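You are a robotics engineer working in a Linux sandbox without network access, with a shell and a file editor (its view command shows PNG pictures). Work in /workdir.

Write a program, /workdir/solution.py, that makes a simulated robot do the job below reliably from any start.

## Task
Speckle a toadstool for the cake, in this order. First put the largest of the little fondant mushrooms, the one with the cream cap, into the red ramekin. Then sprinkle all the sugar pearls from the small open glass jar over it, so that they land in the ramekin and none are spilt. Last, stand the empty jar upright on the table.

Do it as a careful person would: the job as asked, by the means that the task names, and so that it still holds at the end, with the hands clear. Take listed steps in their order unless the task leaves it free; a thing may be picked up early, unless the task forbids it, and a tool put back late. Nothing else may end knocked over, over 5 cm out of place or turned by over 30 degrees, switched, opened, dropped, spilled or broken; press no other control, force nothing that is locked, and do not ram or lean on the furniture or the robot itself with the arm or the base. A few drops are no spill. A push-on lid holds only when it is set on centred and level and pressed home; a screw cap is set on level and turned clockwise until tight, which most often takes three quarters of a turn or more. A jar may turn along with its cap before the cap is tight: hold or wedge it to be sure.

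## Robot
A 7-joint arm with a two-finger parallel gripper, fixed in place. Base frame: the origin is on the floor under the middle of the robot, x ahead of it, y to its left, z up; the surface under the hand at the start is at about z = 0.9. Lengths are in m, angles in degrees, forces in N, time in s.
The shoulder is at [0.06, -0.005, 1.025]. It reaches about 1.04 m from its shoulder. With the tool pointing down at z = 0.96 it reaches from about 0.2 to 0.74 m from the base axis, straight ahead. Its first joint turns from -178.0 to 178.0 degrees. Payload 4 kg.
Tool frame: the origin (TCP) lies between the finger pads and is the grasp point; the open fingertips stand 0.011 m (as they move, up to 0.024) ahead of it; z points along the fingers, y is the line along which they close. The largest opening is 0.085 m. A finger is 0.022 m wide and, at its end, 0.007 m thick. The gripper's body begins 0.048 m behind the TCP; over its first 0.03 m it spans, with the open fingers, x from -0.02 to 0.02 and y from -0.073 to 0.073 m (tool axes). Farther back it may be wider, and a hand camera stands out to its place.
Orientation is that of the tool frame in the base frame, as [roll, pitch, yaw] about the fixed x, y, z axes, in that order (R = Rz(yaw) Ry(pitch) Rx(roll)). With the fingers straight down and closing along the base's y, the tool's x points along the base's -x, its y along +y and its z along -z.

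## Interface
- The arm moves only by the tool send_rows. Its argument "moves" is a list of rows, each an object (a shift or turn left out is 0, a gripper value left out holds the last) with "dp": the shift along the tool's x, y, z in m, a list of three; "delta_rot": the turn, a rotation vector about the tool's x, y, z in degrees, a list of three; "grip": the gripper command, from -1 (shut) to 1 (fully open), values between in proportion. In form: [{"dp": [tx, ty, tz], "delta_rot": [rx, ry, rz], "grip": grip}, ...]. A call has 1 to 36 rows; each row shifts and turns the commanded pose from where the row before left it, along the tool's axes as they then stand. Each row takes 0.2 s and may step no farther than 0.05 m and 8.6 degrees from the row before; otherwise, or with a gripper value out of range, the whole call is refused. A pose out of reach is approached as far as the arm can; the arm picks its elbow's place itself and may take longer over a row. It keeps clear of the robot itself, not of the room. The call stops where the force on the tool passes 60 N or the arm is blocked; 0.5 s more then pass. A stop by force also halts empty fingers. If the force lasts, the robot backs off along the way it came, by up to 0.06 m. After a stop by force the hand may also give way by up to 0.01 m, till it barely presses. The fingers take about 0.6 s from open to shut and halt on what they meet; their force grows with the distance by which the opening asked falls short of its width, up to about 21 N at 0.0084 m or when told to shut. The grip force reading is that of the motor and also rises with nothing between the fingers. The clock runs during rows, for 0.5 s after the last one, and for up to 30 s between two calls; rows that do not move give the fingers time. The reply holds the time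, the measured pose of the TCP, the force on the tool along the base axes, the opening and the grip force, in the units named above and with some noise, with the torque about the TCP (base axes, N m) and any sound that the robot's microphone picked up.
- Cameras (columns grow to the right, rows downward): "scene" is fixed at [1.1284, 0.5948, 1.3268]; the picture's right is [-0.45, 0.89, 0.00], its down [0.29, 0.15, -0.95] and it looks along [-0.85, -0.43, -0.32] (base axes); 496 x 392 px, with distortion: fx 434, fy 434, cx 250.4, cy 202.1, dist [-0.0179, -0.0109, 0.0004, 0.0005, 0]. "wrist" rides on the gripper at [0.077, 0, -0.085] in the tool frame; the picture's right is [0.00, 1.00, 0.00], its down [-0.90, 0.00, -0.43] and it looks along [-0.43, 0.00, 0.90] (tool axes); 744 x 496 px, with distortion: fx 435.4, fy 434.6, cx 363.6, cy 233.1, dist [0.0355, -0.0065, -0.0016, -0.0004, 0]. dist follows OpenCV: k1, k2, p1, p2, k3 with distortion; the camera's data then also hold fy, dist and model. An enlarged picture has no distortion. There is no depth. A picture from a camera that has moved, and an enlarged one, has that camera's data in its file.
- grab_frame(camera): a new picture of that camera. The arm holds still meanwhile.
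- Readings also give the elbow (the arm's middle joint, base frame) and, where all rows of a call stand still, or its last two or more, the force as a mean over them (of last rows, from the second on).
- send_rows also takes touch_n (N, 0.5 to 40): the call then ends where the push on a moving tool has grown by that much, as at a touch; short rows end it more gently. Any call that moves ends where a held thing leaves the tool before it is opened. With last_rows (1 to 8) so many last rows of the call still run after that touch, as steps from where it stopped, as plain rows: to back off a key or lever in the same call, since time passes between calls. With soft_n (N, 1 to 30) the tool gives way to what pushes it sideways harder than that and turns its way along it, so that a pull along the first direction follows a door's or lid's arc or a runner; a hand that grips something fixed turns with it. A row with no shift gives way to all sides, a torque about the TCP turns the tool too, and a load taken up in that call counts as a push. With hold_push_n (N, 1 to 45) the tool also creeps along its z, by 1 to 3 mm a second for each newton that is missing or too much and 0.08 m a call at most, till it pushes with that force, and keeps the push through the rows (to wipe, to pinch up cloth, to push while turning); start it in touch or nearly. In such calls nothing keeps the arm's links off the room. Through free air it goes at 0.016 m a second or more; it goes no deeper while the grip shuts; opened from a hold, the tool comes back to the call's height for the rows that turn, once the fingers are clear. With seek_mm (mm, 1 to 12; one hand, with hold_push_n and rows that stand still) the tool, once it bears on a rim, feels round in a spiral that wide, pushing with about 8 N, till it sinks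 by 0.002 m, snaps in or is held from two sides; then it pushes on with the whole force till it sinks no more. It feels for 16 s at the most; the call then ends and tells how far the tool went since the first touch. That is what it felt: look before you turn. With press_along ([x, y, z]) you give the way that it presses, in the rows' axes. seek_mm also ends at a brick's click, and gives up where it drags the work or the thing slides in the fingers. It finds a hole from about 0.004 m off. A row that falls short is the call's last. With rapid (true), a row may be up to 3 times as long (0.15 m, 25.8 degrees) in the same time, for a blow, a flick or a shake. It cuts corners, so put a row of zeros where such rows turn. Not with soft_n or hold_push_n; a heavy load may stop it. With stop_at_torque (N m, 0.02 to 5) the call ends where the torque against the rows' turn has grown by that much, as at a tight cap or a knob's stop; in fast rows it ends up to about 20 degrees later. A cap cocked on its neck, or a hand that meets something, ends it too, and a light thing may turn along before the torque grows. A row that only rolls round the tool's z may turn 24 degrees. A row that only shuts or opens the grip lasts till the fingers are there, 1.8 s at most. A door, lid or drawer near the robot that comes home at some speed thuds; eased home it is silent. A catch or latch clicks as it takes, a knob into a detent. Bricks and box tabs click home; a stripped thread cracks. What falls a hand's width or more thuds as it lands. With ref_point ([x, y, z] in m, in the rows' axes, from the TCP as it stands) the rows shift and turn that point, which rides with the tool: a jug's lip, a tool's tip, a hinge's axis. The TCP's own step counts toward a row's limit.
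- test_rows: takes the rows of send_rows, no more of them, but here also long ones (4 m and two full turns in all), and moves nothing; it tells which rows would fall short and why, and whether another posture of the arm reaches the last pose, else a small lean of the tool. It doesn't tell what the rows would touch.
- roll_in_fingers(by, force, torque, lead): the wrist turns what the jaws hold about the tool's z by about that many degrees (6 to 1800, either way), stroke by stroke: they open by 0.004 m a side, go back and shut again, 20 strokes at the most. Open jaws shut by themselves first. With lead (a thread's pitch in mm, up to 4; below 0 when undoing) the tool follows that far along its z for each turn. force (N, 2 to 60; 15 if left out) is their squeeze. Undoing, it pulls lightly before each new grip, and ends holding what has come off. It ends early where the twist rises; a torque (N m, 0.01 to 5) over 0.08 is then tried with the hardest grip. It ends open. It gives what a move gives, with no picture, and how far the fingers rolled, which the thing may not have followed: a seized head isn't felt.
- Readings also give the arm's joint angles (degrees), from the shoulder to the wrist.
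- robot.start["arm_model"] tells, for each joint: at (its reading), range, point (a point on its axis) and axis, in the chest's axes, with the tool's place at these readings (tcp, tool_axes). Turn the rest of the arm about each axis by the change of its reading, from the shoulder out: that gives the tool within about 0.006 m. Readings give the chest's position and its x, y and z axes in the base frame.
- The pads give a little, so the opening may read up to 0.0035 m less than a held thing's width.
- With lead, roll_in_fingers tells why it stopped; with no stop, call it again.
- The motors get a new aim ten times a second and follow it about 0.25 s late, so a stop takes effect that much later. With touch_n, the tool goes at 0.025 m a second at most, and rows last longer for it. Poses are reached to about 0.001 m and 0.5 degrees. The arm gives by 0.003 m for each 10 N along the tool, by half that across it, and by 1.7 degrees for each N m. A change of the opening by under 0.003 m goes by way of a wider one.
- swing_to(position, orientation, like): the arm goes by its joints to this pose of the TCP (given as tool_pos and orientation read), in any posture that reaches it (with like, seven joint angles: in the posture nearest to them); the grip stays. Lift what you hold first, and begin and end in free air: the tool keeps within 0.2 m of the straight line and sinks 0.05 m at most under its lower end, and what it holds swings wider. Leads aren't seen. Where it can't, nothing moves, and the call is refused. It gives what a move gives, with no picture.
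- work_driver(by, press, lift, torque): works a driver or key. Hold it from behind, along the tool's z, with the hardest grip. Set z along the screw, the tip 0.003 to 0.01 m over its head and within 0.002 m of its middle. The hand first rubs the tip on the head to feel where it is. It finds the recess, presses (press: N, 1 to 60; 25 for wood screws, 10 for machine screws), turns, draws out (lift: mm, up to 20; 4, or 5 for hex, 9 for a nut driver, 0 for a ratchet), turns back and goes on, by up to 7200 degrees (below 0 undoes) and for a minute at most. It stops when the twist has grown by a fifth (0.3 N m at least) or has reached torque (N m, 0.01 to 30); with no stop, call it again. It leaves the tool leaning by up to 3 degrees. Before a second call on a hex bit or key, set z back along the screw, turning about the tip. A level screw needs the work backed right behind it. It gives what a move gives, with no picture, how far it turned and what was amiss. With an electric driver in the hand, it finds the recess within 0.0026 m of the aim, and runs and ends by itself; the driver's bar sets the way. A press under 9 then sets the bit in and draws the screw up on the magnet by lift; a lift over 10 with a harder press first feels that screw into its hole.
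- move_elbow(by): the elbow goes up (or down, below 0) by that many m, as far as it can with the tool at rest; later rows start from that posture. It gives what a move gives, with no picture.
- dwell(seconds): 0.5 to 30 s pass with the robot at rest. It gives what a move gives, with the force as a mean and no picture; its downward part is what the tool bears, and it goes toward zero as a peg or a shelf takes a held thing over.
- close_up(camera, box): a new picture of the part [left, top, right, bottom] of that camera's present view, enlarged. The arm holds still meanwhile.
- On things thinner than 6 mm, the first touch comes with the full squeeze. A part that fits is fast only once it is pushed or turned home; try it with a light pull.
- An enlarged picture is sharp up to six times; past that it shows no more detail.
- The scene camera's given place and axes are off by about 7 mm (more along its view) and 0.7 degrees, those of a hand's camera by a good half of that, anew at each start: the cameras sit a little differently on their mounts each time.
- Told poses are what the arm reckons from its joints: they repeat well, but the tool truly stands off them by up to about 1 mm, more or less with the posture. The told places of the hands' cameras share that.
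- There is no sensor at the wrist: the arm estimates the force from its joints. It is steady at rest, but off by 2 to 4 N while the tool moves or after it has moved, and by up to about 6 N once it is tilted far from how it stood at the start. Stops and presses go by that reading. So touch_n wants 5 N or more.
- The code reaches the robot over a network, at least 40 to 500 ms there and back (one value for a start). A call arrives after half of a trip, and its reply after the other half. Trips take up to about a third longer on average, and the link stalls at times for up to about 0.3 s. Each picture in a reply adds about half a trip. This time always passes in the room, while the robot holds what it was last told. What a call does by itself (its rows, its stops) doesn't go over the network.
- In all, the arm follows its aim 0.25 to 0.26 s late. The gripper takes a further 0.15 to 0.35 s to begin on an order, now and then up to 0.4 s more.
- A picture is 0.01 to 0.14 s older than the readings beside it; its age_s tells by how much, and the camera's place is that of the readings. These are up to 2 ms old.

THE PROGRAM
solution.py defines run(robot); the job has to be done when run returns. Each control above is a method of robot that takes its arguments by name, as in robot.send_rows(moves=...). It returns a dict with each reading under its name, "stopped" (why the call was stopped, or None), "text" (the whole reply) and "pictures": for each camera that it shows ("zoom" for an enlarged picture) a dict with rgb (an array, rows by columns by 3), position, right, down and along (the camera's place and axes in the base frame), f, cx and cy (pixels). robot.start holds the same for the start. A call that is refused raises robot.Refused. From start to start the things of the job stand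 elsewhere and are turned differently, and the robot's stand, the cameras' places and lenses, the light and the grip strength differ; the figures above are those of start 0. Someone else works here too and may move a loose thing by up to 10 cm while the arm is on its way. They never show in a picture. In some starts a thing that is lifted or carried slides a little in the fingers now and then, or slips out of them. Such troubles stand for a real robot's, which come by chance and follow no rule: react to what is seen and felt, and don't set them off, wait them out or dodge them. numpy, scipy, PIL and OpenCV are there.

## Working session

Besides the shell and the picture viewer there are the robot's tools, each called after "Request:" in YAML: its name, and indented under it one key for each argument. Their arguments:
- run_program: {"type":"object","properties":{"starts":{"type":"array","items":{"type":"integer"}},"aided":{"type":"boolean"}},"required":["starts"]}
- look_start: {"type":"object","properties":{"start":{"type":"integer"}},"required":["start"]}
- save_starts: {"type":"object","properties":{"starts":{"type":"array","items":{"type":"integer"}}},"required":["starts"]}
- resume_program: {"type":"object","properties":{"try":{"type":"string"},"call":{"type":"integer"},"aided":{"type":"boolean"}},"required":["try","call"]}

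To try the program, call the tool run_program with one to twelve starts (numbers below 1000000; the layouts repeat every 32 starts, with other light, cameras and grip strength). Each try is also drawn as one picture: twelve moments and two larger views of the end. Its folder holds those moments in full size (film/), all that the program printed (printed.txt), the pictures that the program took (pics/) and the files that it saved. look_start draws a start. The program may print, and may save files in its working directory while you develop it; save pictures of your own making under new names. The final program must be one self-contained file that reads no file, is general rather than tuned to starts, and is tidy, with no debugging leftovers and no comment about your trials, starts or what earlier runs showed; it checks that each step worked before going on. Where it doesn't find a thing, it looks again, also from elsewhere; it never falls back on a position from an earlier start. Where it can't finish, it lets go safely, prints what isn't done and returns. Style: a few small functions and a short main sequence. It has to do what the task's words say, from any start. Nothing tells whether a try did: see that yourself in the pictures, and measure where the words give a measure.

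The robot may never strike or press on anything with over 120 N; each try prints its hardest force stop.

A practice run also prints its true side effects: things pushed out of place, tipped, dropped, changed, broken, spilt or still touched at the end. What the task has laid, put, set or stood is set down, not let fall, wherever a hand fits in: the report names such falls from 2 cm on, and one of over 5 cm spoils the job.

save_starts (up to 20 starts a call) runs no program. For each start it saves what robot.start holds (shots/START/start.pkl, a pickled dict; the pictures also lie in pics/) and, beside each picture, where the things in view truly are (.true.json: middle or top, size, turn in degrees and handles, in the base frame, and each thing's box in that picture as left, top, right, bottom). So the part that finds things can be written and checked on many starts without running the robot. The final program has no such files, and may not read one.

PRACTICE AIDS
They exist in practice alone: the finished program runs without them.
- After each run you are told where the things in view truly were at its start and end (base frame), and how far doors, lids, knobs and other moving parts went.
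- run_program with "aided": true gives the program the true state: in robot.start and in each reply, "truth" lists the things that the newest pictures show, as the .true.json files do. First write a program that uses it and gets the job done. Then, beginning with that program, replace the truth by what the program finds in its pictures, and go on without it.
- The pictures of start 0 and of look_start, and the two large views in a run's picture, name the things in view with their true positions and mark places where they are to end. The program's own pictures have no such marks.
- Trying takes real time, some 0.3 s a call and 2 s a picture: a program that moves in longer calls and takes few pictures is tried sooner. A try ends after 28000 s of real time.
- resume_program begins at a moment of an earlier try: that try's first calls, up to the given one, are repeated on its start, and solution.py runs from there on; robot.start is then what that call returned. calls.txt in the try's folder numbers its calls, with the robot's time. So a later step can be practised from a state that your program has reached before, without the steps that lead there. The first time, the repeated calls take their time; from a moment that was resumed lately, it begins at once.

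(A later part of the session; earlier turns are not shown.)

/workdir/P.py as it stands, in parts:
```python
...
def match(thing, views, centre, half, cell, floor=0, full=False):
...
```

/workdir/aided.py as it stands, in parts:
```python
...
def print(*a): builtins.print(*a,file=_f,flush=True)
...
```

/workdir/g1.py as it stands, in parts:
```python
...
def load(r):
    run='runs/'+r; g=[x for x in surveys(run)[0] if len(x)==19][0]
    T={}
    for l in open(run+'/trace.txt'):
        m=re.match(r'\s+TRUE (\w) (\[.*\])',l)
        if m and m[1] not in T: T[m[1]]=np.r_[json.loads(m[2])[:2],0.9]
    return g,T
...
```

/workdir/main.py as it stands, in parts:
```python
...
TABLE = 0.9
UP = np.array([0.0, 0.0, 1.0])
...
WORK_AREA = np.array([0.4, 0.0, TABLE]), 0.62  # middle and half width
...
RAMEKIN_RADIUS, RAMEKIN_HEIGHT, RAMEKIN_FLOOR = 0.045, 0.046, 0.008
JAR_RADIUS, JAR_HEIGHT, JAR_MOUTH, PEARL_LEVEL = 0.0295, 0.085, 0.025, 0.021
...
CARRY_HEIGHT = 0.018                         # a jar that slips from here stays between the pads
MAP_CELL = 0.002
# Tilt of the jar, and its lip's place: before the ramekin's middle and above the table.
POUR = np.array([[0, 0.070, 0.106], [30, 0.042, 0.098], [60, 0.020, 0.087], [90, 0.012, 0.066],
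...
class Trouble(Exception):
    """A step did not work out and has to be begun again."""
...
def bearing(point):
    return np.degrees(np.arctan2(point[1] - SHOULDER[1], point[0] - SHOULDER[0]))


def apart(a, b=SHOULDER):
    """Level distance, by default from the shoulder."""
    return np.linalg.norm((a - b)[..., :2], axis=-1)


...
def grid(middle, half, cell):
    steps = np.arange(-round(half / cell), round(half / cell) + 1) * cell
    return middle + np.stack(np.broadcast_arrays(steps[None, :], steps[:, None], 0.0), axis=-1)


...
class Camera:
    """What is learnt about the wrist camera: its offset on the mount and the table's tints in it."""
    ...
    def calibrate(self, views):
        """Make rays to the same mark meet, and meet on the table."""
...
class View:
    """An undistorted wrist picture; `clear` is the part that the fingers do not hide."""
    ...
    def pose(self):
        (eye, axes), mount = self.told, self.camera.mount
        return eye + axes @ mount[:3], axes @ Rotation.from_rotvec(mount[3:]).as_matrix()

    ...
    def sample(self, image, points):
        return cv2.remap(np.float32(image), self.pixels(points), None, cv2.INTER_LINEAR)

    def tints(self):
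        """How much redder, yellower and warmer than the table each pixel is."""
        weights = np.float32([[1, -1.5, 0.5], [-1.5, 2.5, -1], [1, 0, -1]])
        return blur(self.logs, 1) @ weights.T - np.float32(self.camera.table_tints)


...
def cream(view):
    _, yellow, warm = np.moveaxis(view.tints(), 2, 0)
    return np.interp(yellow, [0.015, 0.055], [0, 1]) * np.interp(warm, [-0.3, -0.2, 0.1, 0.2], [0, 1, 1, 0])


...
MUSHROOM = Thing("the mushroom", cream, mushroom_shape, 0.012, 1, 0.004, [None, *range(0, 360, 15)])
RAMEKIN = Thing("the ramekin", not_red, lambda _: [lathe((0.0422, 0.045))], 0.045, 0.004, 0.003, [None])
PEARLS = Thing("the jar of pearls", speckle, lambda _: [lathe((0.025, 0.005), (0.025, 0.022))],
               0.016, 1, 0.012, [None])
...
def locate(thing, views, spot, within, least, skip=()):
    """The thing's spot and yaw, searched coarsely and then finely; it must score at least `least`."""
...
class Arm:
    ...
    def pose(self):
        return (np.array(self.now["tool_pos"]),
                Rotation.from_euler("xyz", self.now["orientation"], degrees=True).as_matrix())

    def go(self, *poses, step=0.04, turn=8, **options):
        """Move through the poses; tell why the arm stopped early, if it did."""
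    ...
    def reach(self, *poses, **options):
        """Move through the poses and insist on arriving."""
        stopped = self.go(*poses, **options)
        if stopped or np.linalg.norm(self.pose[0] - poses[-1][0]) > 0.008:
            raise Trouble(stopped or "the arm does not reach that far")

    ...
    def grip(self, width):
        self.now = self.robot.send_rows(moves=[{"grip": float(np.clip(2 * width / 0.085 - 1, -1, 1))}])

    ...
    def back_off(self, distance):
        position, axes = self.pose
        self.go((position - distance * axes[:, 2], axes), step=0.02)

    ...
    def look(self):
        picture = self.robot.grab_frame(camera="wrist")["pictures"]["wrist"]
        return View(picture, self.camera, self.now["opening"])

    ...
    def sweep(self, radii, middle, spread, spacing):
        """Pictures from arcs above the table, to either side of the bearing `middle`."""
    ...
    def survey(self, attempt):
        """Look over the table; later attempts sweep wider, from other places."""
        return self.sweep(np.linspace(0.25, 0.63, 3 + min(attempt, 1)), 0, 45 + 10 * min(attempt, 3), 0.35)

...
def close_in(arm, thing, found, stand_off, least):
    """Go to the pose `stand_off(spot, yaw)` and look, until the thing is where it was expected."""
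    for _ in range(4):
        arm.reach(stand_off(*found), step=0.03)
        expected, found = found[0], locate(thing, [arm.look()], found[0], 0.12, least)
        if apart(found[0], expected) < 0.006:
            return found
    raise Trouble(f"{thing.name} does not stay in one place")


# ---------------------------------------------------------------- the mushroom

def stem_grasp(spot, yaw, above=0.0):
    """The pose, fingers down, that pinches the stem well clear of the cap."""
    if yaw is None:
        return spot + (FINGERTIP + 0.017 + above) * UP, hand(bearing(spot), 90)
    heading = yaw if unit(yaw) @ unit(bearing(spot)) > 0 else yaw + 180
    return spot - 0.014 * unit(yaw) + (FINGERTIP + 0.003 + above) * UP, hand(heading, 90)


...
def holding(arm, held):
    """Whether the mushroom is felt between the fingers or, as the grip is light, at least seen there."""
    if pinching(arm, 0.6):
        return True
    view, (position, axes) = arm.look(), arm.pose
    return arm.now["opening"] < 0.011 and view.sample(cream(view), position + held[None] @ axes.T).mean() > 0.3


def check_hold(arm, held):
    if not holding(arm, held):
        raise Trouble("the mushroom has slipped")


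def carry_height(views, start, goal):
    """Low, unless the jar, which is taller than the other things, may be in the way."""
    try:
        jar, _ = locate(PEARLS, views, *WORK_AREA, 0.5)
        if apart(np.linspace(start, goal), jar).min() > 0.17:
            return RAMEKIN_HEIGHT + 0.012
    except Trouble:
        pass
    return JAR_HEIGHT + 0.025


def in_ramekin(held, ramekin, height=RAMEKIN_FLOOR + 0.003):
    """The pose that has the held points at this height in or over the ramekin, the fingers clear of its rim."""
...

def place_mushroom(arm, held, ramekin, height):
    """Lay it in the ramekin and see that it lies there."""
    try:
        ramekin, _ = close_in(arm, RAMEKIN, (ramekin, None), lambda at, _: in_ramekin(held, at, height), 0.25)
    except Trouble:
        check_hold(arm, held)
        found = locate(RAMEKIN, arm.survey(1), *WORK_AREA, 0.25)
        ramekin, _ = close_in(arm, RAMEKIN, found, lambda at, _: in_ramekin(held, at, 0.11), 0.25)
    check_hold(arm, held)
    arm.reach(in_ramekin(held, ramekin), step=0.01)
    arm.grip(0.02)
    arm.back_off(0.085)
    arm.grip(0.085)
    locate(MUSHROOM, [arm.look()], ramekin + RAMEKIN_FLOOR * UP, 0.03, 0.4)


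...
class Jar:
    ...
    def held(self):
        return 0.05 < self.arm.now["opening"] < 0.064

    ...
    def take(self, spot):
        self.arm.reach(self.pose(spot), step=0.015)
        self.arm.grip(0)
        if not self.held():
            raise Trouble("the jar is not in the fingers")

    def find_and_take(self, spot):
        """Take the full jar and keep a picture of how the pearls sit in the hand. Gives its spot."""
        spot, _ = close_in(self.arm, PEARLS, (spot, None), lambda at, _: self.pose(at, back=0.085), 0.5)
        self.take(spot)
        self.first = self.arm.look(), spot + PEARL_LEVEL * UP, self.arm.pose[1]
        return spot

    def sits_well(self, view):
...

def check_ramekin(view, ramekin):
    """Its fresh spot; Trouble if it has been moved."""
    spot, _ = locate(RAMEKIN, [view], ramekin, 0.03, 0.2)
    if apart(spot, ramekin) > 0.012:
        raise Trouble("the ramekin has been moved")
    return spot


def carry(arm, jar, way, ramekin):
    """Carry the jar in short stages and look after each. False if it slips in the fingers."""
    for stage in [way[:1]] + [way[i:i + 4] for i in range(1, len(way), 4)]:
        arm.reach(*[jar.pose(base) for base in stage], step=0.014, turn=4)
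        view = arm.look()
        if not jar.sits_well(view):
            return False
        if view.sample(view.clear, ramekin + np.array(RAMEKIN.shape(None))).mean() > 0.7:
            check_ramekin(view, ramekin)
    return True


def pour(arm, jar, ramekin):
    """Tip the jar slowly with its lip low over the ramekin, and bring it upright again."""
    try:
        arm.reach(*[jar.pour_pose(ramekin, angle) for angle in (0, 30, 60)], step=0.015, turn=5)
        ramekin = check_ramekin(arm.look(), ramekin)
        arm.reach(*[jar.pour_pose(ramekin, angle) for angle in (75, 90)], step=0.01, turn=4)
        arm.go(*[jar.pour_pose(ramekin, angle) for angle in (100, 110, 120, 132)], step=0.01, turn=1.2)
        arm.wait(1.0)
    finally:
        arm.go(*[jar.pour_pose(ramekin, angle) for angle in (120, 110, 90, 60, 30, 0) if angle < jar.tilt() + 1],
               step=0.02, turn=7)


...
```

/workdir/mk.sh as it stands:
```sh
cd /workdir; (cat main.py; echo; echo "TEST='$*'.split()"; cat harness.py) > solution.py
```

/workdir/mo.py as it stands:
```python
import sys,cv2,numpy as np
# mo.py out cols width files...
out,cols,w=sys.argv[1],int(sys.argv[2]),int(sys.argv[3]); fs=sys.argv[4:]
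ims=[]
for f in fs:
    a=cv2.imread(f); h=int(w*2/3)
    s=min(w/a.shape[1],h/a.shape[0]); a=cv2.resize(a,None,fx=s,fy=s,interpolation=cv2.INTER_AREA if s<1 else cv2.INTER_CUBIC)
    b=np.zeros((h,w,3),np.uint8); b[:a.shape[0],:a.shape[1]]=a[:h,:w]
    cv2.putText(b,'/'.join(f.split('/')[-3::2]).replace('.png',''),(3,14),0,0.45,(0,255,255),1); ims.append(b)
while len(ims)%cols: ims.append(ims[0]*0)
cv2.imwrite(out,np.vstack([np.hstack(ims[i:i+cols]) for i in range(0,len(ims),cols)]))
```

View /workdir/runs/067_start1049/film.png

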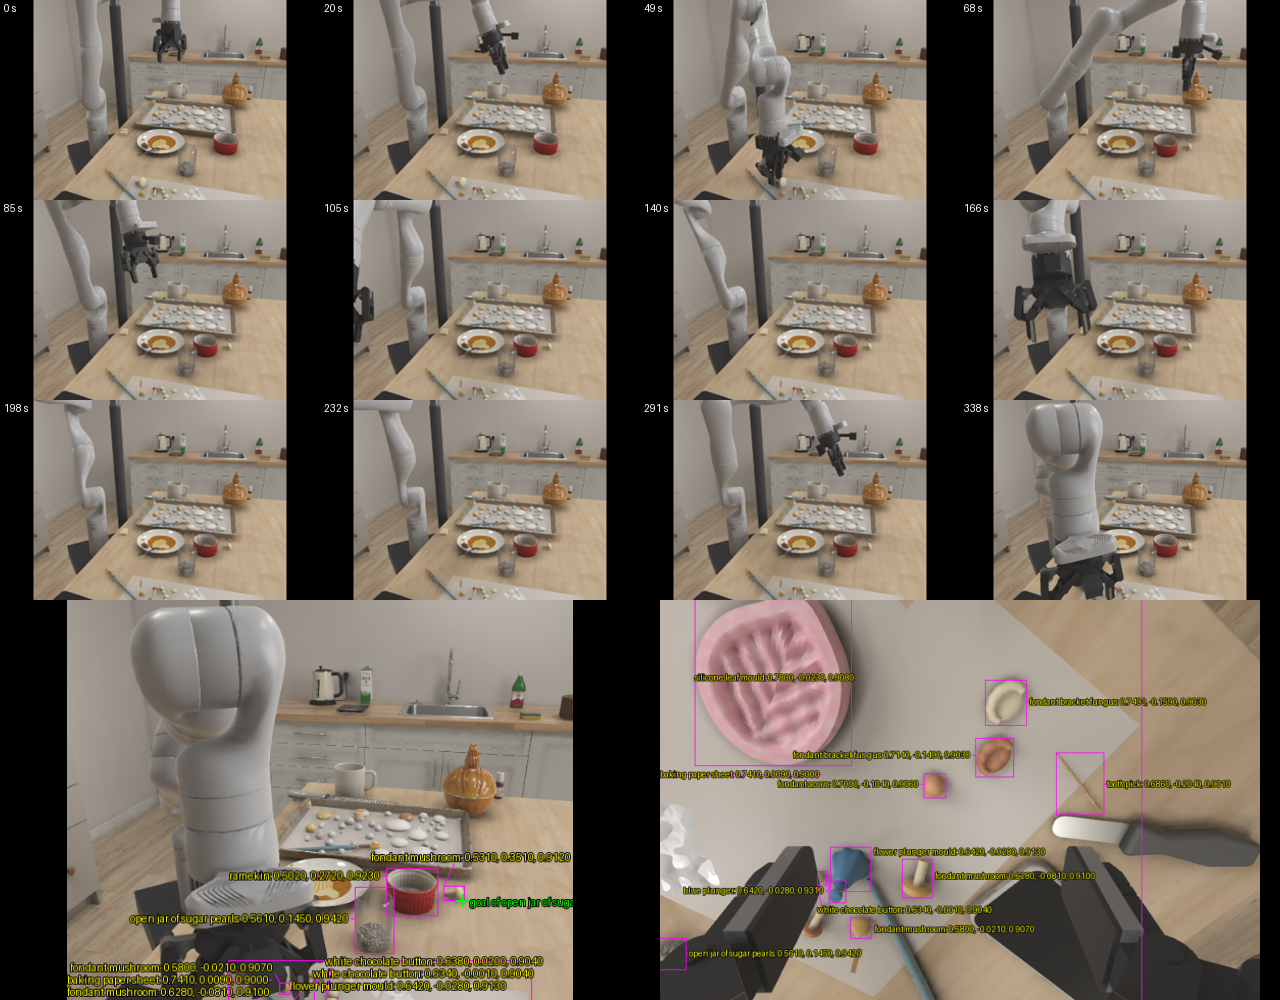

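```bash
cd /workdir; awk '{printf "%s:%s%s(%.1f) ", $1,$2,substr($4,1,2), $2-p; p=$2}' runs/067_start1049/calls.txt | cut -c1-2600; echo; ls runs/067_start1049/pics | grep png | tr '\n' ' '; cat harness.py
```

```text
1:7.0sw(7.0) 2:7.2gr(0.2) 3:9.3se(2.1) 4:9.4gr(0.1) 5:11.5se(2.1) 6:11.7gr(0.2) 7:13.5se(1.8) 8:13.7gr(0.2) 9:15.5se(1.8) 10:15.7gr(0.2) 11:18.2se(2.5) 12:18.4gr(0.2) 13:20.2se(1.8) 14:20.5gr(0.3) 15:23.1se(2.6) 16:23.3gr(0.2) 17:26.1se(2.8) 18:26.3gr(0.2) 19:28.3se(2.0) 20:28.5gr(0.2) 21:30.5se(2.0) 22:30.7gr(0.2) 23:32.7se(2.0) 24:32.9gr(0.2) 25:42.7se(9.8) 26:42.9gr(0.2) 27:45.9se(3.0) 28:47.2se(1.3) 29:48.9se(1.7) 30:50.2se(1.3) 31:52.4dw(2.2) 32:54.6se(2.2) 33:58.5se(3.9) 34:58.7gr(0.2) 35:61.5se(2.8) 36:61.7gr(0.2) 37:63.9se(2.2) 38:66.3se(2.4) 39:68.0se(1.7) 40:69.7se(1.7) 41:74.0sw(4.3) 42:74.1gr(0.1) 43:76.3se(2.2) 44:76.5gr(0.2) 45:78.8se(2.3) 46:79.0gr(0.2) 47:80.4se(1.4) 48:80.6gr(0.2) 49:82.5se(1.9) 50:82.7gr(0.2) 51:85.3se(2.6) 52:85.5gr(0.2) 53:87.6se(2.1) 54:87.8gr(0.2) 55:89.9se(2.1) 56:90.1gr(0.2) 57:92.6se(2.5) 58:92.8gr(0.2) 59:94.7se(1.9) 60:94.8gr(0.1) 61:97.4se(2.6) 62:97.6gr(0.2) 63:99.4se(1.8) 64:99.7gr(0.3) 65:101.3se(1.6) 66:101.5gr(0.2) 67:104.5se(3.0) 68:104.7gr(0.2) 69:106.9se(2.2) 70:107.1gr(0.2) 71:110.4se(3.3) 72:110.6gr(0.2) 73:113.0se(2.4) 74:113.2gr(0.2) 75:123.4se(10.2) 76:124.5se(1.1) 77:125.3se(0.8) 78:126.4se(1.1) 79:131.8sw(5.4) 80:132.0gr(0.2) 81:135.3se(3.3) 82:135.5gr(0.2) 83:138.1se(2.6) 84:138.3gr(0.2) 85:139.7se(1.4) 86:139.9gr(0.2) 87:142.7se(2.8) 88:142.8gr(0.1) 89:144.8se(2.0) 90:145.0gr(0.2) 91:147.0se(2.0) 92:147.2gr(0.2) 93:148.7se(1.5) 94:148.9gr(0.2) 95:151.6se(2.7) 96:151.9gr(0.3) 97:153.9se(2.0) 98:154.1gr(0.2) 99:156.9se(2.8) 100:157.1gr(0.2) 101:159.1se(2.0) 102:159.3gr(0.2) 103:160.9se(1.6) 104:161.2gr(0.3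) 105:163.9se(2.7) 106:164.1gr(0.2) 107:166.3se(2.2) 108:166.5gr(0.2) 109:169.2se(2.7) 110:169.4gr(0.2) 111:172.2se(2.8) 112:172.4gr(0.2) 113:174.6se(2.2) 114:174.8gr(0.2) 115:178.0se(3.2) 116:178.5gr(0.5) 117:181.6se(3.1) 118:182.6se(1.0) 119:187.4se(4.8) 120:187.9gr(0.5) 121:190.4se(2.5) 122:190.7gr(0.3) 123:193.3se(2.6) 124:193.7gr(0.4) 125:196.2se(2.5) 126:196.6gr(0.4) 127:198.2se(1.6) 128:198.7gr(0.5) 129:201.5se(2.8) 130:201.9gr(0.4) 131:203.9se(2.0) 132:204.3gr(0.4) 133:207.1se(2.8) 134:207.4gr(0.3) 135:209.6se(2.2) 136:210.2gr(0.6) 137:211.8se(1.6) 138:212.1gr(0.3) 139:215.1se(3.0) 140:215.4gr(0.3) 141:217.7se(2.3) 142:218.0gr(0.3) 143:220.4se(2.4) 144:220.8gr(0.4) 145:223.8se(3.0) 146:224.1gr(0.3) 147:226.6se(2.5) 148:226.9gr(0.3) 149:228.8se(1.9) 150:229.1gr(0.3) 151:232.1se(3.0) 152:232.5gr(0.4) 153:234.7se(2.2) 154:235.1gr(0.4) 155:237.3se(2.2) 156:237.6gr(0.3) 157:240.6se(3.0) 158:240.9gr(0.3) 159:243.3se(2.4) 160:243.8gr(0.5) 161:246.9se(3.1) 162:247.4gr(0.5) 163:253.1se(5.7) 164:

000_scene.png 000_wrist.png 003_wrist.png 005_wrist.png 007_wrist.png 010_wrist.png 012_wrist.png 014_wrist.png 017_wrist.png 019_wrist.png 022_wrist.png 024_wrist.png 026_wrist.png 029_wrist.png 032_wrist.png 042_wrist.png 045_wrist.png 053_wrist.png 055_wrist.png 057_wrist.png 060_wrist.png 062_wrist.png 065_wrist.png 067_wrist.png 069_wrist.png 072_wrist.png 074_wrist.png 076_wrist.png 079_wrist.png 081_wrist.png 083_wrist.png 086_wrist.png 089_wrist.png 091_wrist.png 099_wrist.png 101_wrist.png 103_wrist.png 106_wrist.png 108_wrist.png 110_wrist.png 112_wrist.png 115_wrist.png 117_wrist.png 119_wrist.png 122_wrist.png 124_wrist.png 126_wrist.png 128_wrist.png 131_wrist.png 133_wrist.png 135_wrist.png 137_wrist.png 140_wrist.png 146_wrist.png 148_wrist.png 150_wrist.png 152_wrist.png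 155_wrist.png 157_wrist.png 159_wrist.png 161_wrist.png 164_wrist.png 166_wrist.png 168_wrist.png 170_wrist.png 172_wrist.png 175_wrist.png 177_wrist.png 179_wrist.png 181_wrist.png 184_wrist.png 186_wrist.png 188_wrist.png 190_wrist.png 193_wrist.png 195_wrist.png 201_wrist.png 203_wrist.png 205_wrist.png 207_wrist.png 209_wrist.png 211_wrist.png 214_wrist.png 216_wrist.png 218_wrist.png 220_wrist.png 223_wrist.png 225_wrist.png 227_wrist.png 229_wrist.png 231_wrist.png 234_wrist.png 236_wrist.png 238_wrist.png 240_wrist.png 242_wrist.png 244_wrist.png 247_wrist.png 

# ======== development harness
import time as _time
_f=open('trace.txt','w')
def _p(*a): print(*a,file=_f,flush=True)
_N={'fondant mushroom':'M','ramekin':'K','open jar of sugar pearls':'J'}; _T={}
def _note(r):
    for t in r.get('truth') or []:
        if t['name'] not in _N or t['size'][0]<0.033: continue
        n=_N[t['name']]; o=_T.get(n)
        if o is None or np.linalg.norm(np.subtract(o['centre'],t['centre']))>0.0009: _p('     TRUE',n,t['centre'],t['yaw'],t['tilt'])
        _T[n]=t
class _R:
    def __init__(s,r): s.r=r; s.start=r.start; s.Refused=r.Refused; s.n=0; _note(r.start)
    def __getattr__(s,k):
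        def f(**kw):
            try: r=getattr(s.r,k)(**kw)
            except s.Refused as e: _p('REFUSED',k,e); raise
            s.n+=1
            if 'tool_pos' in r: _p(s.n,k[:5],len(kw.get('moves',[])),r['t'],r['tool_pos'],np.round(r['joint angles']).astype(int).tolist(),'op',r['opening'],r['grip_force'],r['ft_force'],(r['stopped'] or '')[:70],*[l[:150] for l in r['text'].splitlines() if 'sound' in l or 'reach' in l or 'heard' in l or 'thud' in l])
            else: _p(s.n,'look')
            _note(r)
            if 'drop' in TEST and k=='send_rows' and r['tool_pos'][2]>0.975 and r['opening']<0.012 and r['grip_force']>0.5:
                TEST.remove('drop'); _p('TEST drop')
                if 'high' in TEST: s.r.send_rows(moves=[{'dp':[0,0.01,-0.025]}]*2)
                s.r.send_rows(moves=[{'dp':[0,0.01,0],'grip':-0.5}]*3); r=s.r.send_rows(moves=[{'grip':-0.81}]); _note(r)
            return r
        return f
def _spy(fn,name,show):
    def g(*a,**k):
        try: r=fn(*a,**k)
        except Trouble as e:
            tb=e.__traceback__.tb_next; _p('  >',name,'TROUBLE',e,show(a,None,tb.tb_frame.f_locals) if name=='locate' else ''); raise
        return r
    return g
import sys as _sys
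def _prof(frame,event,arg):
    if event!='return': return
    n=frame.f_code.co_name
    if n not in _SHOW or frame.f_globals is not globals(): return
    try: _p('  >',n,_SHOW[n](frame.f_locals,arg))
    except Exception as e: _p('  >',n,'?',repr(e)[:60])
def _err(L):
    t=_T.get({'the mushroom':'M','the ramekin':'K'}.get(L['thing'].name,'J'))
    return ' err '+str(np.round((L['spot']-t['centre'])[:2]*1000,1)) if t else ''
def _rel(L):
    if 'J' not in _T: return ''
    p,R=L['self'].arm.pose; d=np.array(_T['J']['centre'])-p; h=R[:,2]*[1,1,0]; h/=np.linalg.norm(h)
    return f" true rel {d@h*1000:.0f} {d[2]*1000:.0f} tilt {_T['J']['tilt']}"
_SHOW={'locate':lambda L,r:f"{L['thing'].name} n{len(L['views'])} score {L['scores'].max():.2f} {np.round(L['spot'],4)} yaw {L['yaw']}"+_err(L),
 'sits_well':lambda L,r:f"{r} ncc {L['score']:.2f} shift {np.round(L['shift']*1000,1)}"+_rel(L),
 'holding':lambda L,r:f"{r}"+(f" seen {L['view'].sample(cream(L['view']),L['position']+L['held'][None]@L['axes'].T).mean():.2f}" if 'view' in L else ''),
 'pearl_share':lambda L,r:f"{r:.4f}",
 'standing_jar':lambda L,r:f"{np.round(r,3)} {L['scores'].max():.2f}",
 'calibrate':lambda L,r:f"{np.round(L['self'].mount[:3]*1000,1)} {np.round(np.degrees(L['self'].mount[3:]),2)} tints {np.round(L['self'].table_tints,2)}",
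 'route':lambda L,r:(_save(L,r),' '.join(str(round((b[2]-TABLE)*1000)) for b in r)+f' to {np.round(r[-1],3)}')[1]}
_W=[]
def _save(L,r):
    g=L['self']; _W.extend(r); im=cv2.applyColorMap(np.uint8(g.below/0.06*255),cv2.COLORMAP_JET); im[g.below==0]=90; im[g.room]=150
    for b in _W: im.reshape(-1,3)[g.cell(b)]=255
    cv2.imwrite('route.png',im)
_pm=put_mushroom_in
def put_mushroom_in(arm,attempt,look):
    if 'fungus' in TEST and attempt==0: look+=[np.array(_T['M']['centre'])]
    if 'fungus' in TEST and attempt==1: look.clear()
    return _pm(arm,attempt,look)
_sp=sprinkle_pearls
def sprinkle_pearls(arm,attempt):
    if 'short' in TEST: raise KeyError
    return _sp(arm,attempt)
_pour=pour
def pour(arm,jar,ramekin):
    if 'weak' not in TEST: return _pour(arm,jar,ramekin)
    TEST.remove('weak')
    arm.reach(*[jar.pour_pose(ramekin,a) for a in (0,30,60,75,90)],step=0.015,turn=5)
    arm.reach(*[jar.pour_pose(ramekin,a) for a in (100,110,113)],step=0.01,turn=1.2)
    arm.go(*[jar.pour_pose(ramekin,a) for a in (110,90,60,30,0)],step=0.02,turn=7)
_fj=find_jar
def find_jar(arm,attempt):
    home,ramekin,ground=_fj(arm,attempt)
    if 'moved' in TEST and attempt==0: ramekin=ramekin+0.05*unit(ramekin[0]*1e5); _p('TEST believes',ramekin)
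    return home,ramekin,ground
_pi=pinching
def pinching(arm,least=1.4): return _pi(arm,least) and not ('numb' in TEST and least<1)
_run=run
def run(robot):
    t=_time.process_time(); _sys.setprofile(_prof)
    try: _run(_R(robot))
    except KeyError: pass
    finally: _sys.setprofile(None); _p('cpu',_time.process_time()-t)
```

```bash
cd /workdir; d=runs/067_start1049; python mo.py m.png 2 700 $d/pics/042_wrist.png $d/pics/045_wrist.png $d/film/03_68s.png $d/pics/053_wrist.png; for n in 042 045; do python -c "
import json;j=json.load(open('$d/pics/${n}_wrist.json'));print(j['position'],j['along'])"; done
```

```text
[0.5804, 0.3794, 1.1199] [-0.3515, -0.2602, -0.8993]
[0.5803, 0.3861, 1.0547] [-0.3204, -0.2378, -0.917]
```

View /workdir/m.png

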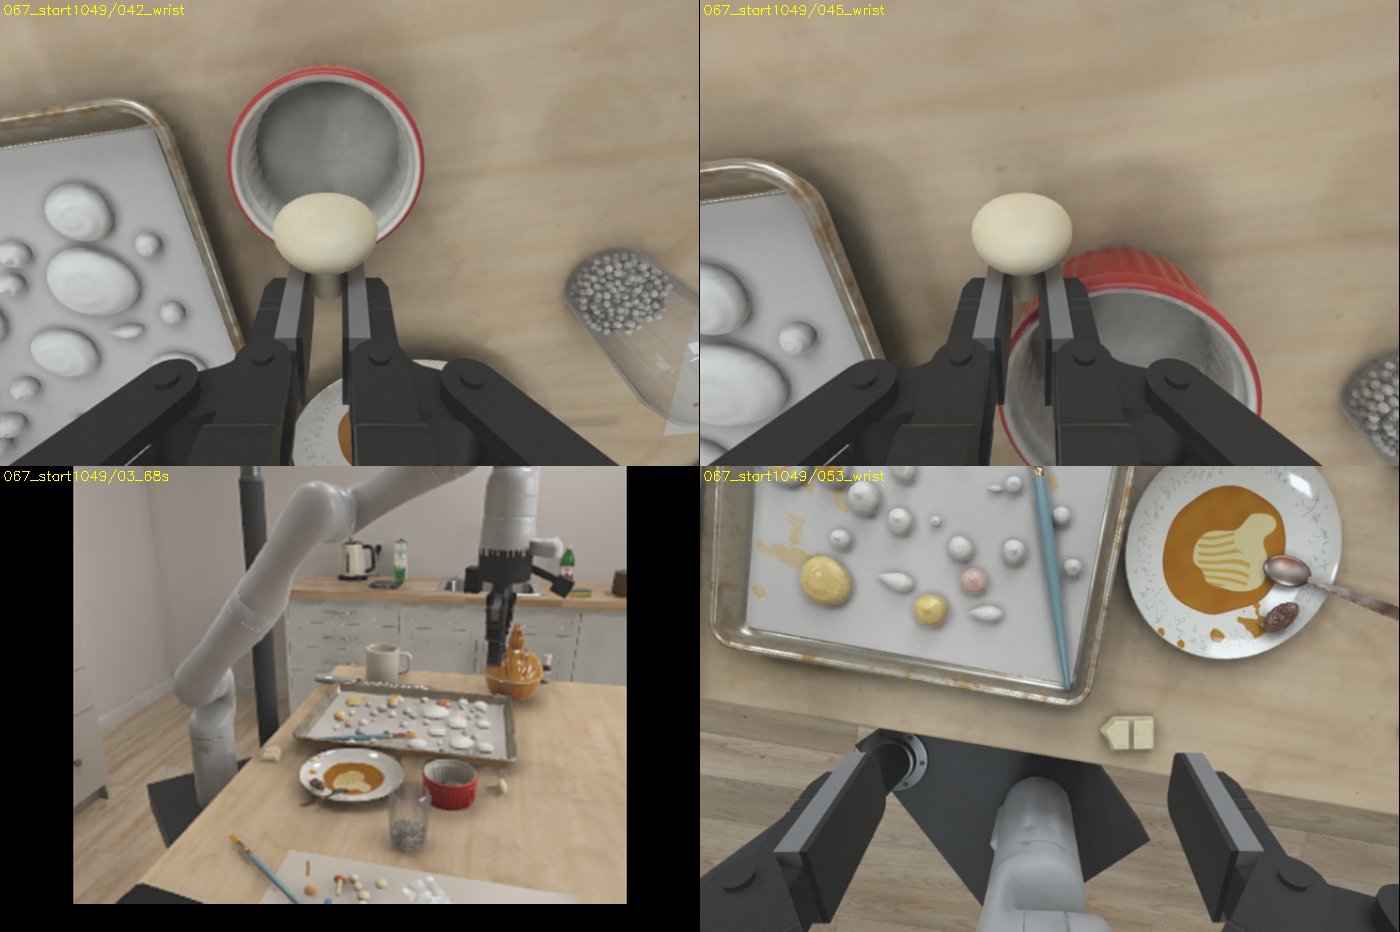

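```bash
cd /workdir; cat > solution.py <<'EOF'
def run(robot):
    print(robot.start['text'])
    r=robot.send_rows(moves=[{'dp':[0,0,-0.01]}]*2); print(r['text'])
EOF
ls *.py *.sh | tr '\n' ' '; cat runs/067_start1049/pics/055_wrist.json | head -c 900
```

```text
D.py P.py aided.py cap.sh cap2.sh e1.py e2.py e3.py g1.py g2.py g3.py g4.py g5.py h.py harness.py k.py k2.py lg.py lib0.py lift.sh main.py main_v1.py main_v2.py mk.sh mo.py mont.py pin.sh pl.py pm.sh rv.py sm.sh solution.py st.sh st2.sh st3.sh stub_last.py t1.py t10.py t11.py t12.py t2.py t3.py t4.py t5.py t6.py t7.py t8.py t9.py tab.py tr.sh {"position": [0.3096, -0.0012, 1.2785], "right": [0.0001, -1.0, -0.0016], "down": [-0.9894, -0.0004, 0.1457], "along": [-0.1457, 0.0017, -0.9894], "f": 435.4, "cx": 363.6, "cy": 233.1, "fy": 434.6, "dist": [0.0355, -0.0065, -0.0016, -0.0004, 0], "model": "radial", "age_s": 0.099}
```

Request:
resume_program:
  try: "067_start1049"
  call: 35

```text
start 1049: the program ran to its end; ended at 64 s after 1 calls; force stops 0; side effects: ramekin is still touched; picture: runs/068_start1049/film.png
truly, at the start (base frame, m): fondant mushroom middle [0.542, -0.009, 0.913], turned -150.0 degrees; ramekin middle [0.53, 0.344, 0.923], turned -124.0 degrees; open jar of sugar pearls middle [0.561, 0.145, 0.942], turned 54.0 degrees; work table top [0.544, 0.361, 0.9], turned 135.0 degrees; wide paintbrush middle [0.249, 0.247, 0.909], turned 63.0 degrees; unpainted meringue drop middle [0.225, 0.268, 0.912], turned 143.0 degrees; unpainted meringue drop middle [0.276, 0.269, 0.909], turned 146.0 degrees; unpainted meringue drop middle [0.257, 0.313, 0.909], turned 147.0 degrees; unpainted meringue drop middle [0.26, 0.228, 0.91], turned 131.0 degrees; meringue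 stem middle [0.242, 0.321, 0.906], turned 139.0 degrees; unpainted meringue drop middle [0.189, 0.297, 0.91], turned 137.0 degrees; pink painted meringue drop middle [0.182, 0.269, 0.912], turned 131.0 degrees; unpainted meringue drop middle [0.244, 0.369, 0.912], turned 123.0 degrees; unpainted meringue drop middle [0.278, 0.358, 0.908], turned 129.0 degrees; meringue stem middle [0.173, 0.24, 0.909], turned 141.0 degrees; unpainted meringue drop middle [0.185, 0.328, 0.908], turned 130.0 degrees
truly, at the end (base frame, m): fondant mushroom middle [0.527, 0.341, 0.913], turned -144.0 degrees; ramekin middle [0.502, 0.285, 0.923], turned -119.0 degrees; open jar of sugar pearls middle [0.561, 0.145, 0.942], turned 54.0 degrees; work table top [0.544, 0.361, 0.9], turned 135.0 degrees; unpainted meringue drop middle [0.418, 0.397, 0.909], turned 144.0 degrees; unpainted meringue drop middle [0.38, 0.363, 0.909], turned 144.0 degrees; unpainted meringue mushroom cap middle [0.415, 0.438, 0.91], turned 133.0 degrees; unpainted meringue mushroom cap middle [0.374, 0.414, 0.911], turned 139.0 degrees; meringue stem middle [0.347, 0.381, 0.908], turned 137.0 degrees; unpainted meringue mushroom cap middle [0.333, 0.334, 0.91], turned 137.0 degrees; unpainted meringue drop middle [0.366, 0.458, 0.91], turned 145.0 degrees; unpainted meringue drop middle [0.343, 0.453, 0.91], turned 143.0 degrees; unpainted meringue mushroom cap middle [0.308, 0.407, 0.91], turned 125.0 degrees; paint plate middle [0.376, 0.159, 0.91], turned 135.0 degrees; unpainted meringue drop middle [0.276, 0.269, 0.909], turned 146.0 degrees; chocolatey teaspoon middle [0.431, 0.079, 0.924], turned 119.0 degrees
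truly, parts that move: blue plunger slides from 0 (shut) to 5 (open) mm: -0 at the start, -0 to -0 on the way, -0 at the end
t: 61.5
tool_pos: [0.5222, 0.3427, 0.9684]
orientation: [180.0, -2.0, 36.5]
ft_force: [1.6, 7.9, 39.2]
moment: [-0.42, -0.08, -0.2]
opening: 0.0113
grip_force: 5.6
joint angles: [43.0, 38.4, 13.0, 66.4, -8.5, 74.2, 5.8]
elbow: [0.256, 0.175, 1.3542]
joints allow a turn about the tool's z of: [210.0, -200.0]
chest position: [-0.0007, -0.0002, 1.0248]
chest axes: [[1.0, 0.0, 0.0006], [0.0, 1.0, 0.0002], [-0.0006, -0.0002, 1.0]]
t: 63.5
tool_pos: [0.5186, 0.336, 0.9683]
orientation: [179.8, -0.5, 36.9]
ft_force: [-1.1, -0.2, 2.1]
moment: [-0.04, 0.04, 0.01]
opening: 0.0092
grip_force: 0.0
joint angles: [42.6, 38.4, 12.8, 66.2, -8.0, 75.7, 6.2]
elbow: [0.2572, 0.174, 1.3541]
joints allow a turn about the tool's z of: [210.0, -200.0]
chest position: [-0.0002, -0.0, 1.0248]
chest axes: [[1.0, 0.0, 0.0001], [0.0, 1.0, 0.0], [-0.0001, 0.0, 1.0]]
stopped in row 2: the held thing left the tool; the commanded pose is now the measured one
```

```bash
cd /workdir; cat > off.py <<'EOF'
import json,glob,cv2,numpy as np,importlib,sys
import main as M
from main import *
def load(f,cam,op=0.085):
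    j=json.load(open(f[:-4]+'.json')); j['rgb']=cv2.imread(f)[...,::-1].copy(); return View(j,cam,op)
def pics(d): return sorted(glob.glob(d+'/pics/*_wrist.png'))[1:]
def score(thing,views,spot,within,skip=()):
    L={}
    def prof(fr,ev,arg):
        if ev=='return' and fr.f_code.co_name=='locate': L.update(fr.f_locals)
    sys.setprofile(prof)
    try: locate(thing,views,spot,within,-9,skip)
    finally: sys.setprofile(None)
    return np.round(L['spot'],4),L['yaw'],round(float(L['scores'].max()),2)
if __name__=='__main__':
    fs=pics('runs/067_start1049'); cam=Camera(); v=[load(f,cam) for f in fs[:12]]; cam.calibrate(v); print(cam.table_tints)
    print('first',score(MUSHROOM,v,*WORK_AREA))
    v2=[load(f,cam) for f in fs[15:32]]; t=np.array([.531,.351,.9])
    skip=[]
    for i in range(5):
        s=score(MUSHROOM,v2,*WORK_AREA,skip); print(s); skip.append(s[0])
    print('true',score(MUSHROOM,v2,t,0.02))
    out=[]
    for w in v2:
        P=grid(t+0.012*UP,0.04,0.0004)
        if w.sample(w.clear,P)[100,100]>0.5:
            rgb=np.exp(w.sample(w.logs,P))-8; c=w.sample(cream(w),P); T=w.sample(w.tints(),P)
            print(score(MUSHROOM,[w],t,0.02),T[90:110,90:110].mean(axis=(0,1)).round(3),T[:20,:20].mean(axis=(0,1)).round(3))
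            out.append(np.vstack([rgb[...,::-1],np.dstack([c*255]*3)]))
    cv2.imwrite('m.png',np.uint8(np.hstack(out).clip(0,255)))
EOF
python off.py
```

```text
[0.00525105 0.0215764  0.21288919]
first (array([ 0.541 , -0.0085,  0.9   ]), np.int64(27), 0.75)
(array([ 0.747, -0.159,  0.9  ]), None, 0.6)
(array([0.5305, 0.352 , 0.9   ]), np.int64(36), 0.6)
(array([0.07 , 0.379, 0.9  ]), np.int64(219), 0.47)
(array([0.1525, 0.474 , 0.9   ]), np.int64(291), 0.38)
(array([0.207 , 0.0765, 0.9   ]), None, 0.37)
true (array([0.5305, 0.352 , 0.9   ]), np.int64(36), 0.6)
(array([0.5305, 0.3515, 0.9   ]), np.int64(39), 0.66) [-0.023  0.043 -0.001] [ 0.313 -0.463  0.317]
(array([0.5305, 0.3515, 0.9   ]), np.int64(42), 0.56) [-0.013  0.03   0.019] [-0.015  0.011 -0.12 ]
(array([0.53  , 0.3515, 0.9   ]), np.int64(39), 0.43) [-0.021  0.042  0.005] [ 0.175 -0.274  0.071]
```

View /workdir/m.png

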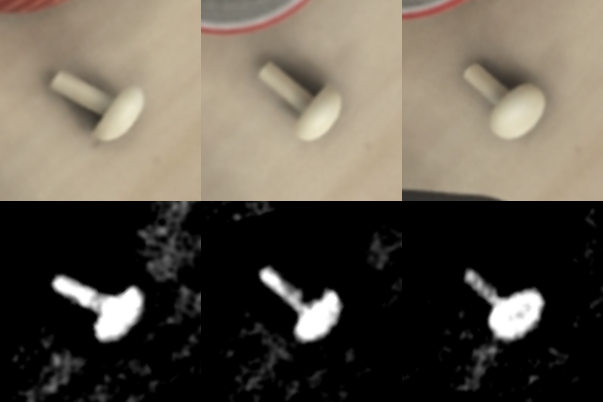

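```bash
cd /workdir; cat > o2.py <<'EOF'
from off import *
fs=pics('runs/067_start1049'); cam=Camera(); v=[load(f,cam) for f in fs[:12]]; cam.calibrate(v)
out=[]
for f in fs:
    w=load(f,cam); eye,ax=w.pose
    if eye[2]<1.15 and f[-13:-10] not in('042','045'):
        c=eye+ax[:,2]*(eye[2]-TABLE)/-ax[2,2]; c[2]=TABLE
        s=score(MUSHROOM,[w],c,0.12); P=grid(s[0]+0.012*UP,0.04,0.0003); T=w.sample(w.tints(),P)
        print(f[-13:],eye.round(3),s)
        out.append(np.vstack([(np.exp(w.sample(w.logs,P))-8)[...,::-1],np.dstack([w.sample(cream(w),P)*255]*3),np.dstack([128+T[...,1]*1200]*3)]))
cv2.imwrite('m.png',np.uint8(np.hstack(out).clip(0,255)))
EOF
python o2.py; grep -l "" runs/*/trace.txt | wc -l; grep -h "locate the mushroom n1" runs/0[12]*/trace.txt | awk '{print $7}' | sort -n | uniq -c | tr '\n' ' '
```

```text
032_wrist.png [0.6   0.014 1.099] (array([ 0.5399, -0.0095,  0.9   ]), np.int64(27), 0.89)
140_wrist.png [0.586 0.382 1.099] (array([0.5299, 0.3509, 0.9   ]), np.int64(27), 0.6)
195_wrist.png [0.139 0.438 1.099] (array([0.0716, 0.3852, 0.9   ]), np.int64(213), 0.45)
80
      1 0.41       2 0.46       5 0.47       4 0.48       7 0.49       8 0.50       1 0.51       1 0.53       4 0.54       4 0.55       1 0.56       1 0.57       2 0.59       3 0.62       1 0.63       3 0.64       4 0.65       2 0.66       3 0.67       2 0.68       5 0.69      11 0.70       7 0.71       5 0.72       7 0.73       2 0.74       1 0.76       2 0.79       2 0.83       2 0.84       4 0.85       5 0.86       3 0.87       8 0.88      15 0.89       6 0.90       2 0.91 
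```

View /workdir/m.png

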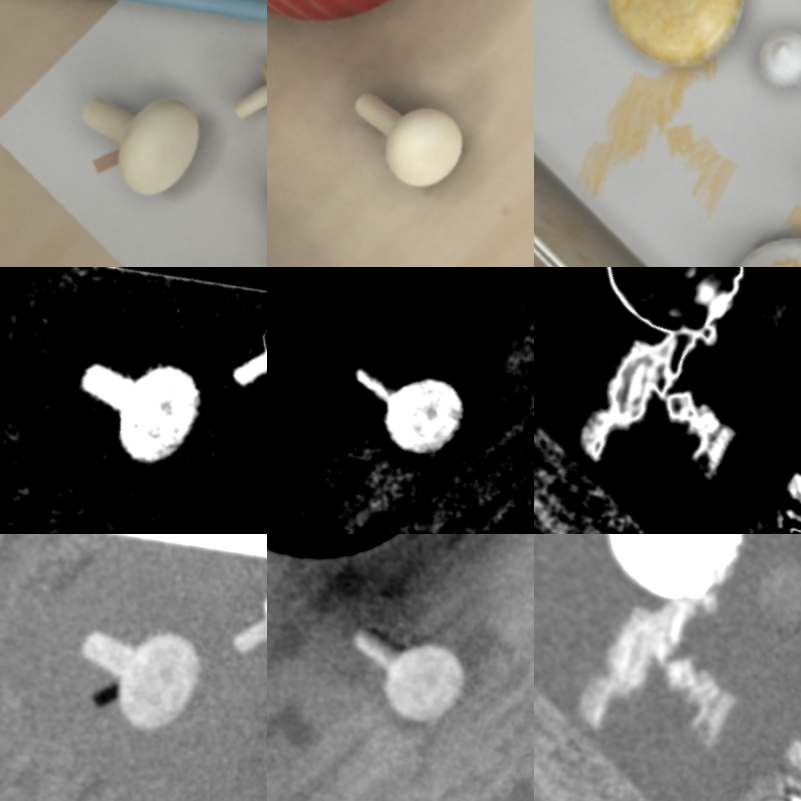

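```bash
cd /workdir; python - <<'EOF'
import glob,re,numpy as np
for f in sorted(glob.glob('runs/*/trace.txt')):
    last={}; tcp=None; op=None; prev=None; hist=[]; held=set()
    for l in open(f):
        m=re.match(r'\d+ \w+ \d+ ([\d.]+) (\[.*?\]) .* op ([\d.]+)',l)
        if m:
            tcp=np.array(eval(m[2])); op=float(m[3])
            if op<0.012: held.add('M')
            if 0.05<op<0.064: held.add('J')
        if re.match(r'\d+ look',l): hist.append(tcp)
        m=re.match(r'\s+TRUE (\w) (\[.*?\])',l)
        if m:
            c=np.array(eval(m[2]))
            if m[1] in last and m[1] not in held and np.linalg.norm(c-last[m[1]])>0.012 and len(hist)>1:
                print(f.split('/')[1],m[1],'moved %.3f'%np.linalg.norm(c-last[m[1]]),'seen at look',len(hist),'dist before %.3f now %.3f'%tuple(np.linalg.norm(h-last[m[1]]) for h in hist[-2:]))
            last[m[1]]=c
EOF
```

```text
013_start10 J moved 0.072 seen at look 13 dist before 0.576 now 0.147
013_start10 K moved 0.017 seen at look 44 dist before 0.136 now 0.107
023_start23 K moved 0.051 seen at look 13 dist before 0.920 now 0.450
```

```bash
cd /workdir; cp main.py main_v3.py; python - <<'EOF'
s=open('main.py').read()
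def sub(a,b):
    global s
    assert s.count(a)==1,(s.count(a),a); s=s.replace(a,b)
sub('''MAP_CELL = 0.002
''','''OVER_RAMEKIN, OVER_JAR = RAMEKIN_HEIGHT + 0.012, JAR_HEIGHT + 0.025
MAP_CELL = 0.002
''')
sub('''    raise Trouble(f"{thing.name} does not stay in one place")
''','''    raise Trouble(f"{thing.name} does not stay in one place")


def still_there(thing, view, spot, least):
    """The thing's fresh spot; Trouble if it has been moved."""
    fresh, _ = locate(thing, [view], spot, 0.03, least)
    if apart(fresh, spot) > 0.012:
        raise Trouble(f"{thing.name} has been moved")
    return fresh
''')
sub("            return RAMEKIN_HEIGHT + 0.012\n","            return OVER_RAMEKIN\n")
sub("    return JAR_HEIGHT + 0.025\n","    return OVER_JAR\n")
sub(s[s.index('def place_mushroom'):s.index('def put_mushroom_in')],'''def lower_into_ramekin(arm, held, ramekin, height):
    """Come in at the height, look once more from just over the rim, and go down feeling for it."""
    ramekin, _ = close_in(arm, RAMEKIN, (ramekin, None), lambda at, _: in_ramekin(held, at, height), 0.25)
    if height > OVER_RAMEKIN:
        arm.reach(in_ramekin(held, ramekin, OVER_RAMEKIN), step=0.01)
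        ramekin = still_there(RAMEKIN, arm.look(), ramekin, 0.2)
    check_hold(arm, held)
    arm.reach(in_ramekin(held, ramekin), step=0.005, touch_n=7)
    return ramekin


def bring_to_ramekin(arm, held, ramekin, height):
    """Hold the mushroom on the ramekin's floor; a moved ramekin is sought nearby and then all over."""
    for attempt in range(3):
        try:
            if attempt:
                rings = np.clip(apart(ramekin) - np.array([0.05, 0.15]), 0.25, 0.72)
                views = arm.sweep(rings, bearing(ramekin), 6, 0.35) if attempt == 1 else arm.survey(1)
                ramekin, height = locate(RAMEKIN, views, *WORK_AREA, 0.25)[0], OVER_JAR
            return lower_into_ramekin(arm, held, ramekin, height)
        except Trouble:
            arm.back_off(0.06)
            check_hold(arm, held)
    raise Trouble("the ramekin is not to be reached")


def release_mushroom(arm, ramekin):
    """Let go and see that the mushroom lies in the ramekin."""
    arm.grip(0.02)
    arm.back_off(0.085)
    arm.grip(0.085)
    view = arm.look()
    locate(MUSHROOM, [view], still_there(RAMEKIN, view, ramekin, 0.2) + RAMEKIN_FLOOR * UP, 0.03, 0.4)


''')
sub('''        place_mushroom(arm, held, ramekin, height)
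    except Trouble:
        if holding(arm, held):
            arm.back_off(0.1)
            arm.go(stem_grasp(spot, yaw, 0.11))
            arm.go(stem_grasp(spot, yaw), step=0.01, touch_n=7)
        raise
''','''        ramekin = bring_to_ramekin(arm, held, ramekin, height)
    except Trouble:
        if holding(arm, held):
            arm.back_off(0.05)
            arm.go(stem_grasp(spot, yaw, OVER_JAR))
            arm.go(stem_grasp(spot, yaw), step=0.01, touch_n=7)
        raise
    release_mushroom(arm, ramekin)
''')
sub('''0.085), 0.5)
        self.take(spot)
''','''0.085), 0.5)
        self.arm.reach(self.pose(spot, back=0.04), step=0.015)
        still_there(PEARLS, self.arm.look(), spot, 0.4)
        self.take(spot)
''')
sub(s[s.index('def check_ramekin'):s.index('def carry(arm')],'')
sub("            check_ramekin(view, ramekin)\n","            still_there(RAMEKIN, view, ramekin, 0.2)\n")
sub("check_ramekin(arm.look(), ramekin)","still_there(RAMEKIN, arm.look(), ramekin, 0.2)")
open('main.py','w').write(s)
EOF
grep -n "check_ramekin\|place_mushroom" main.py harness.py; awk 'length>120' main.py; python -m pyflakes main.py 2>&1 | head; sh mk.sh
```

```text
python3.13: No module named pyflakes
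```

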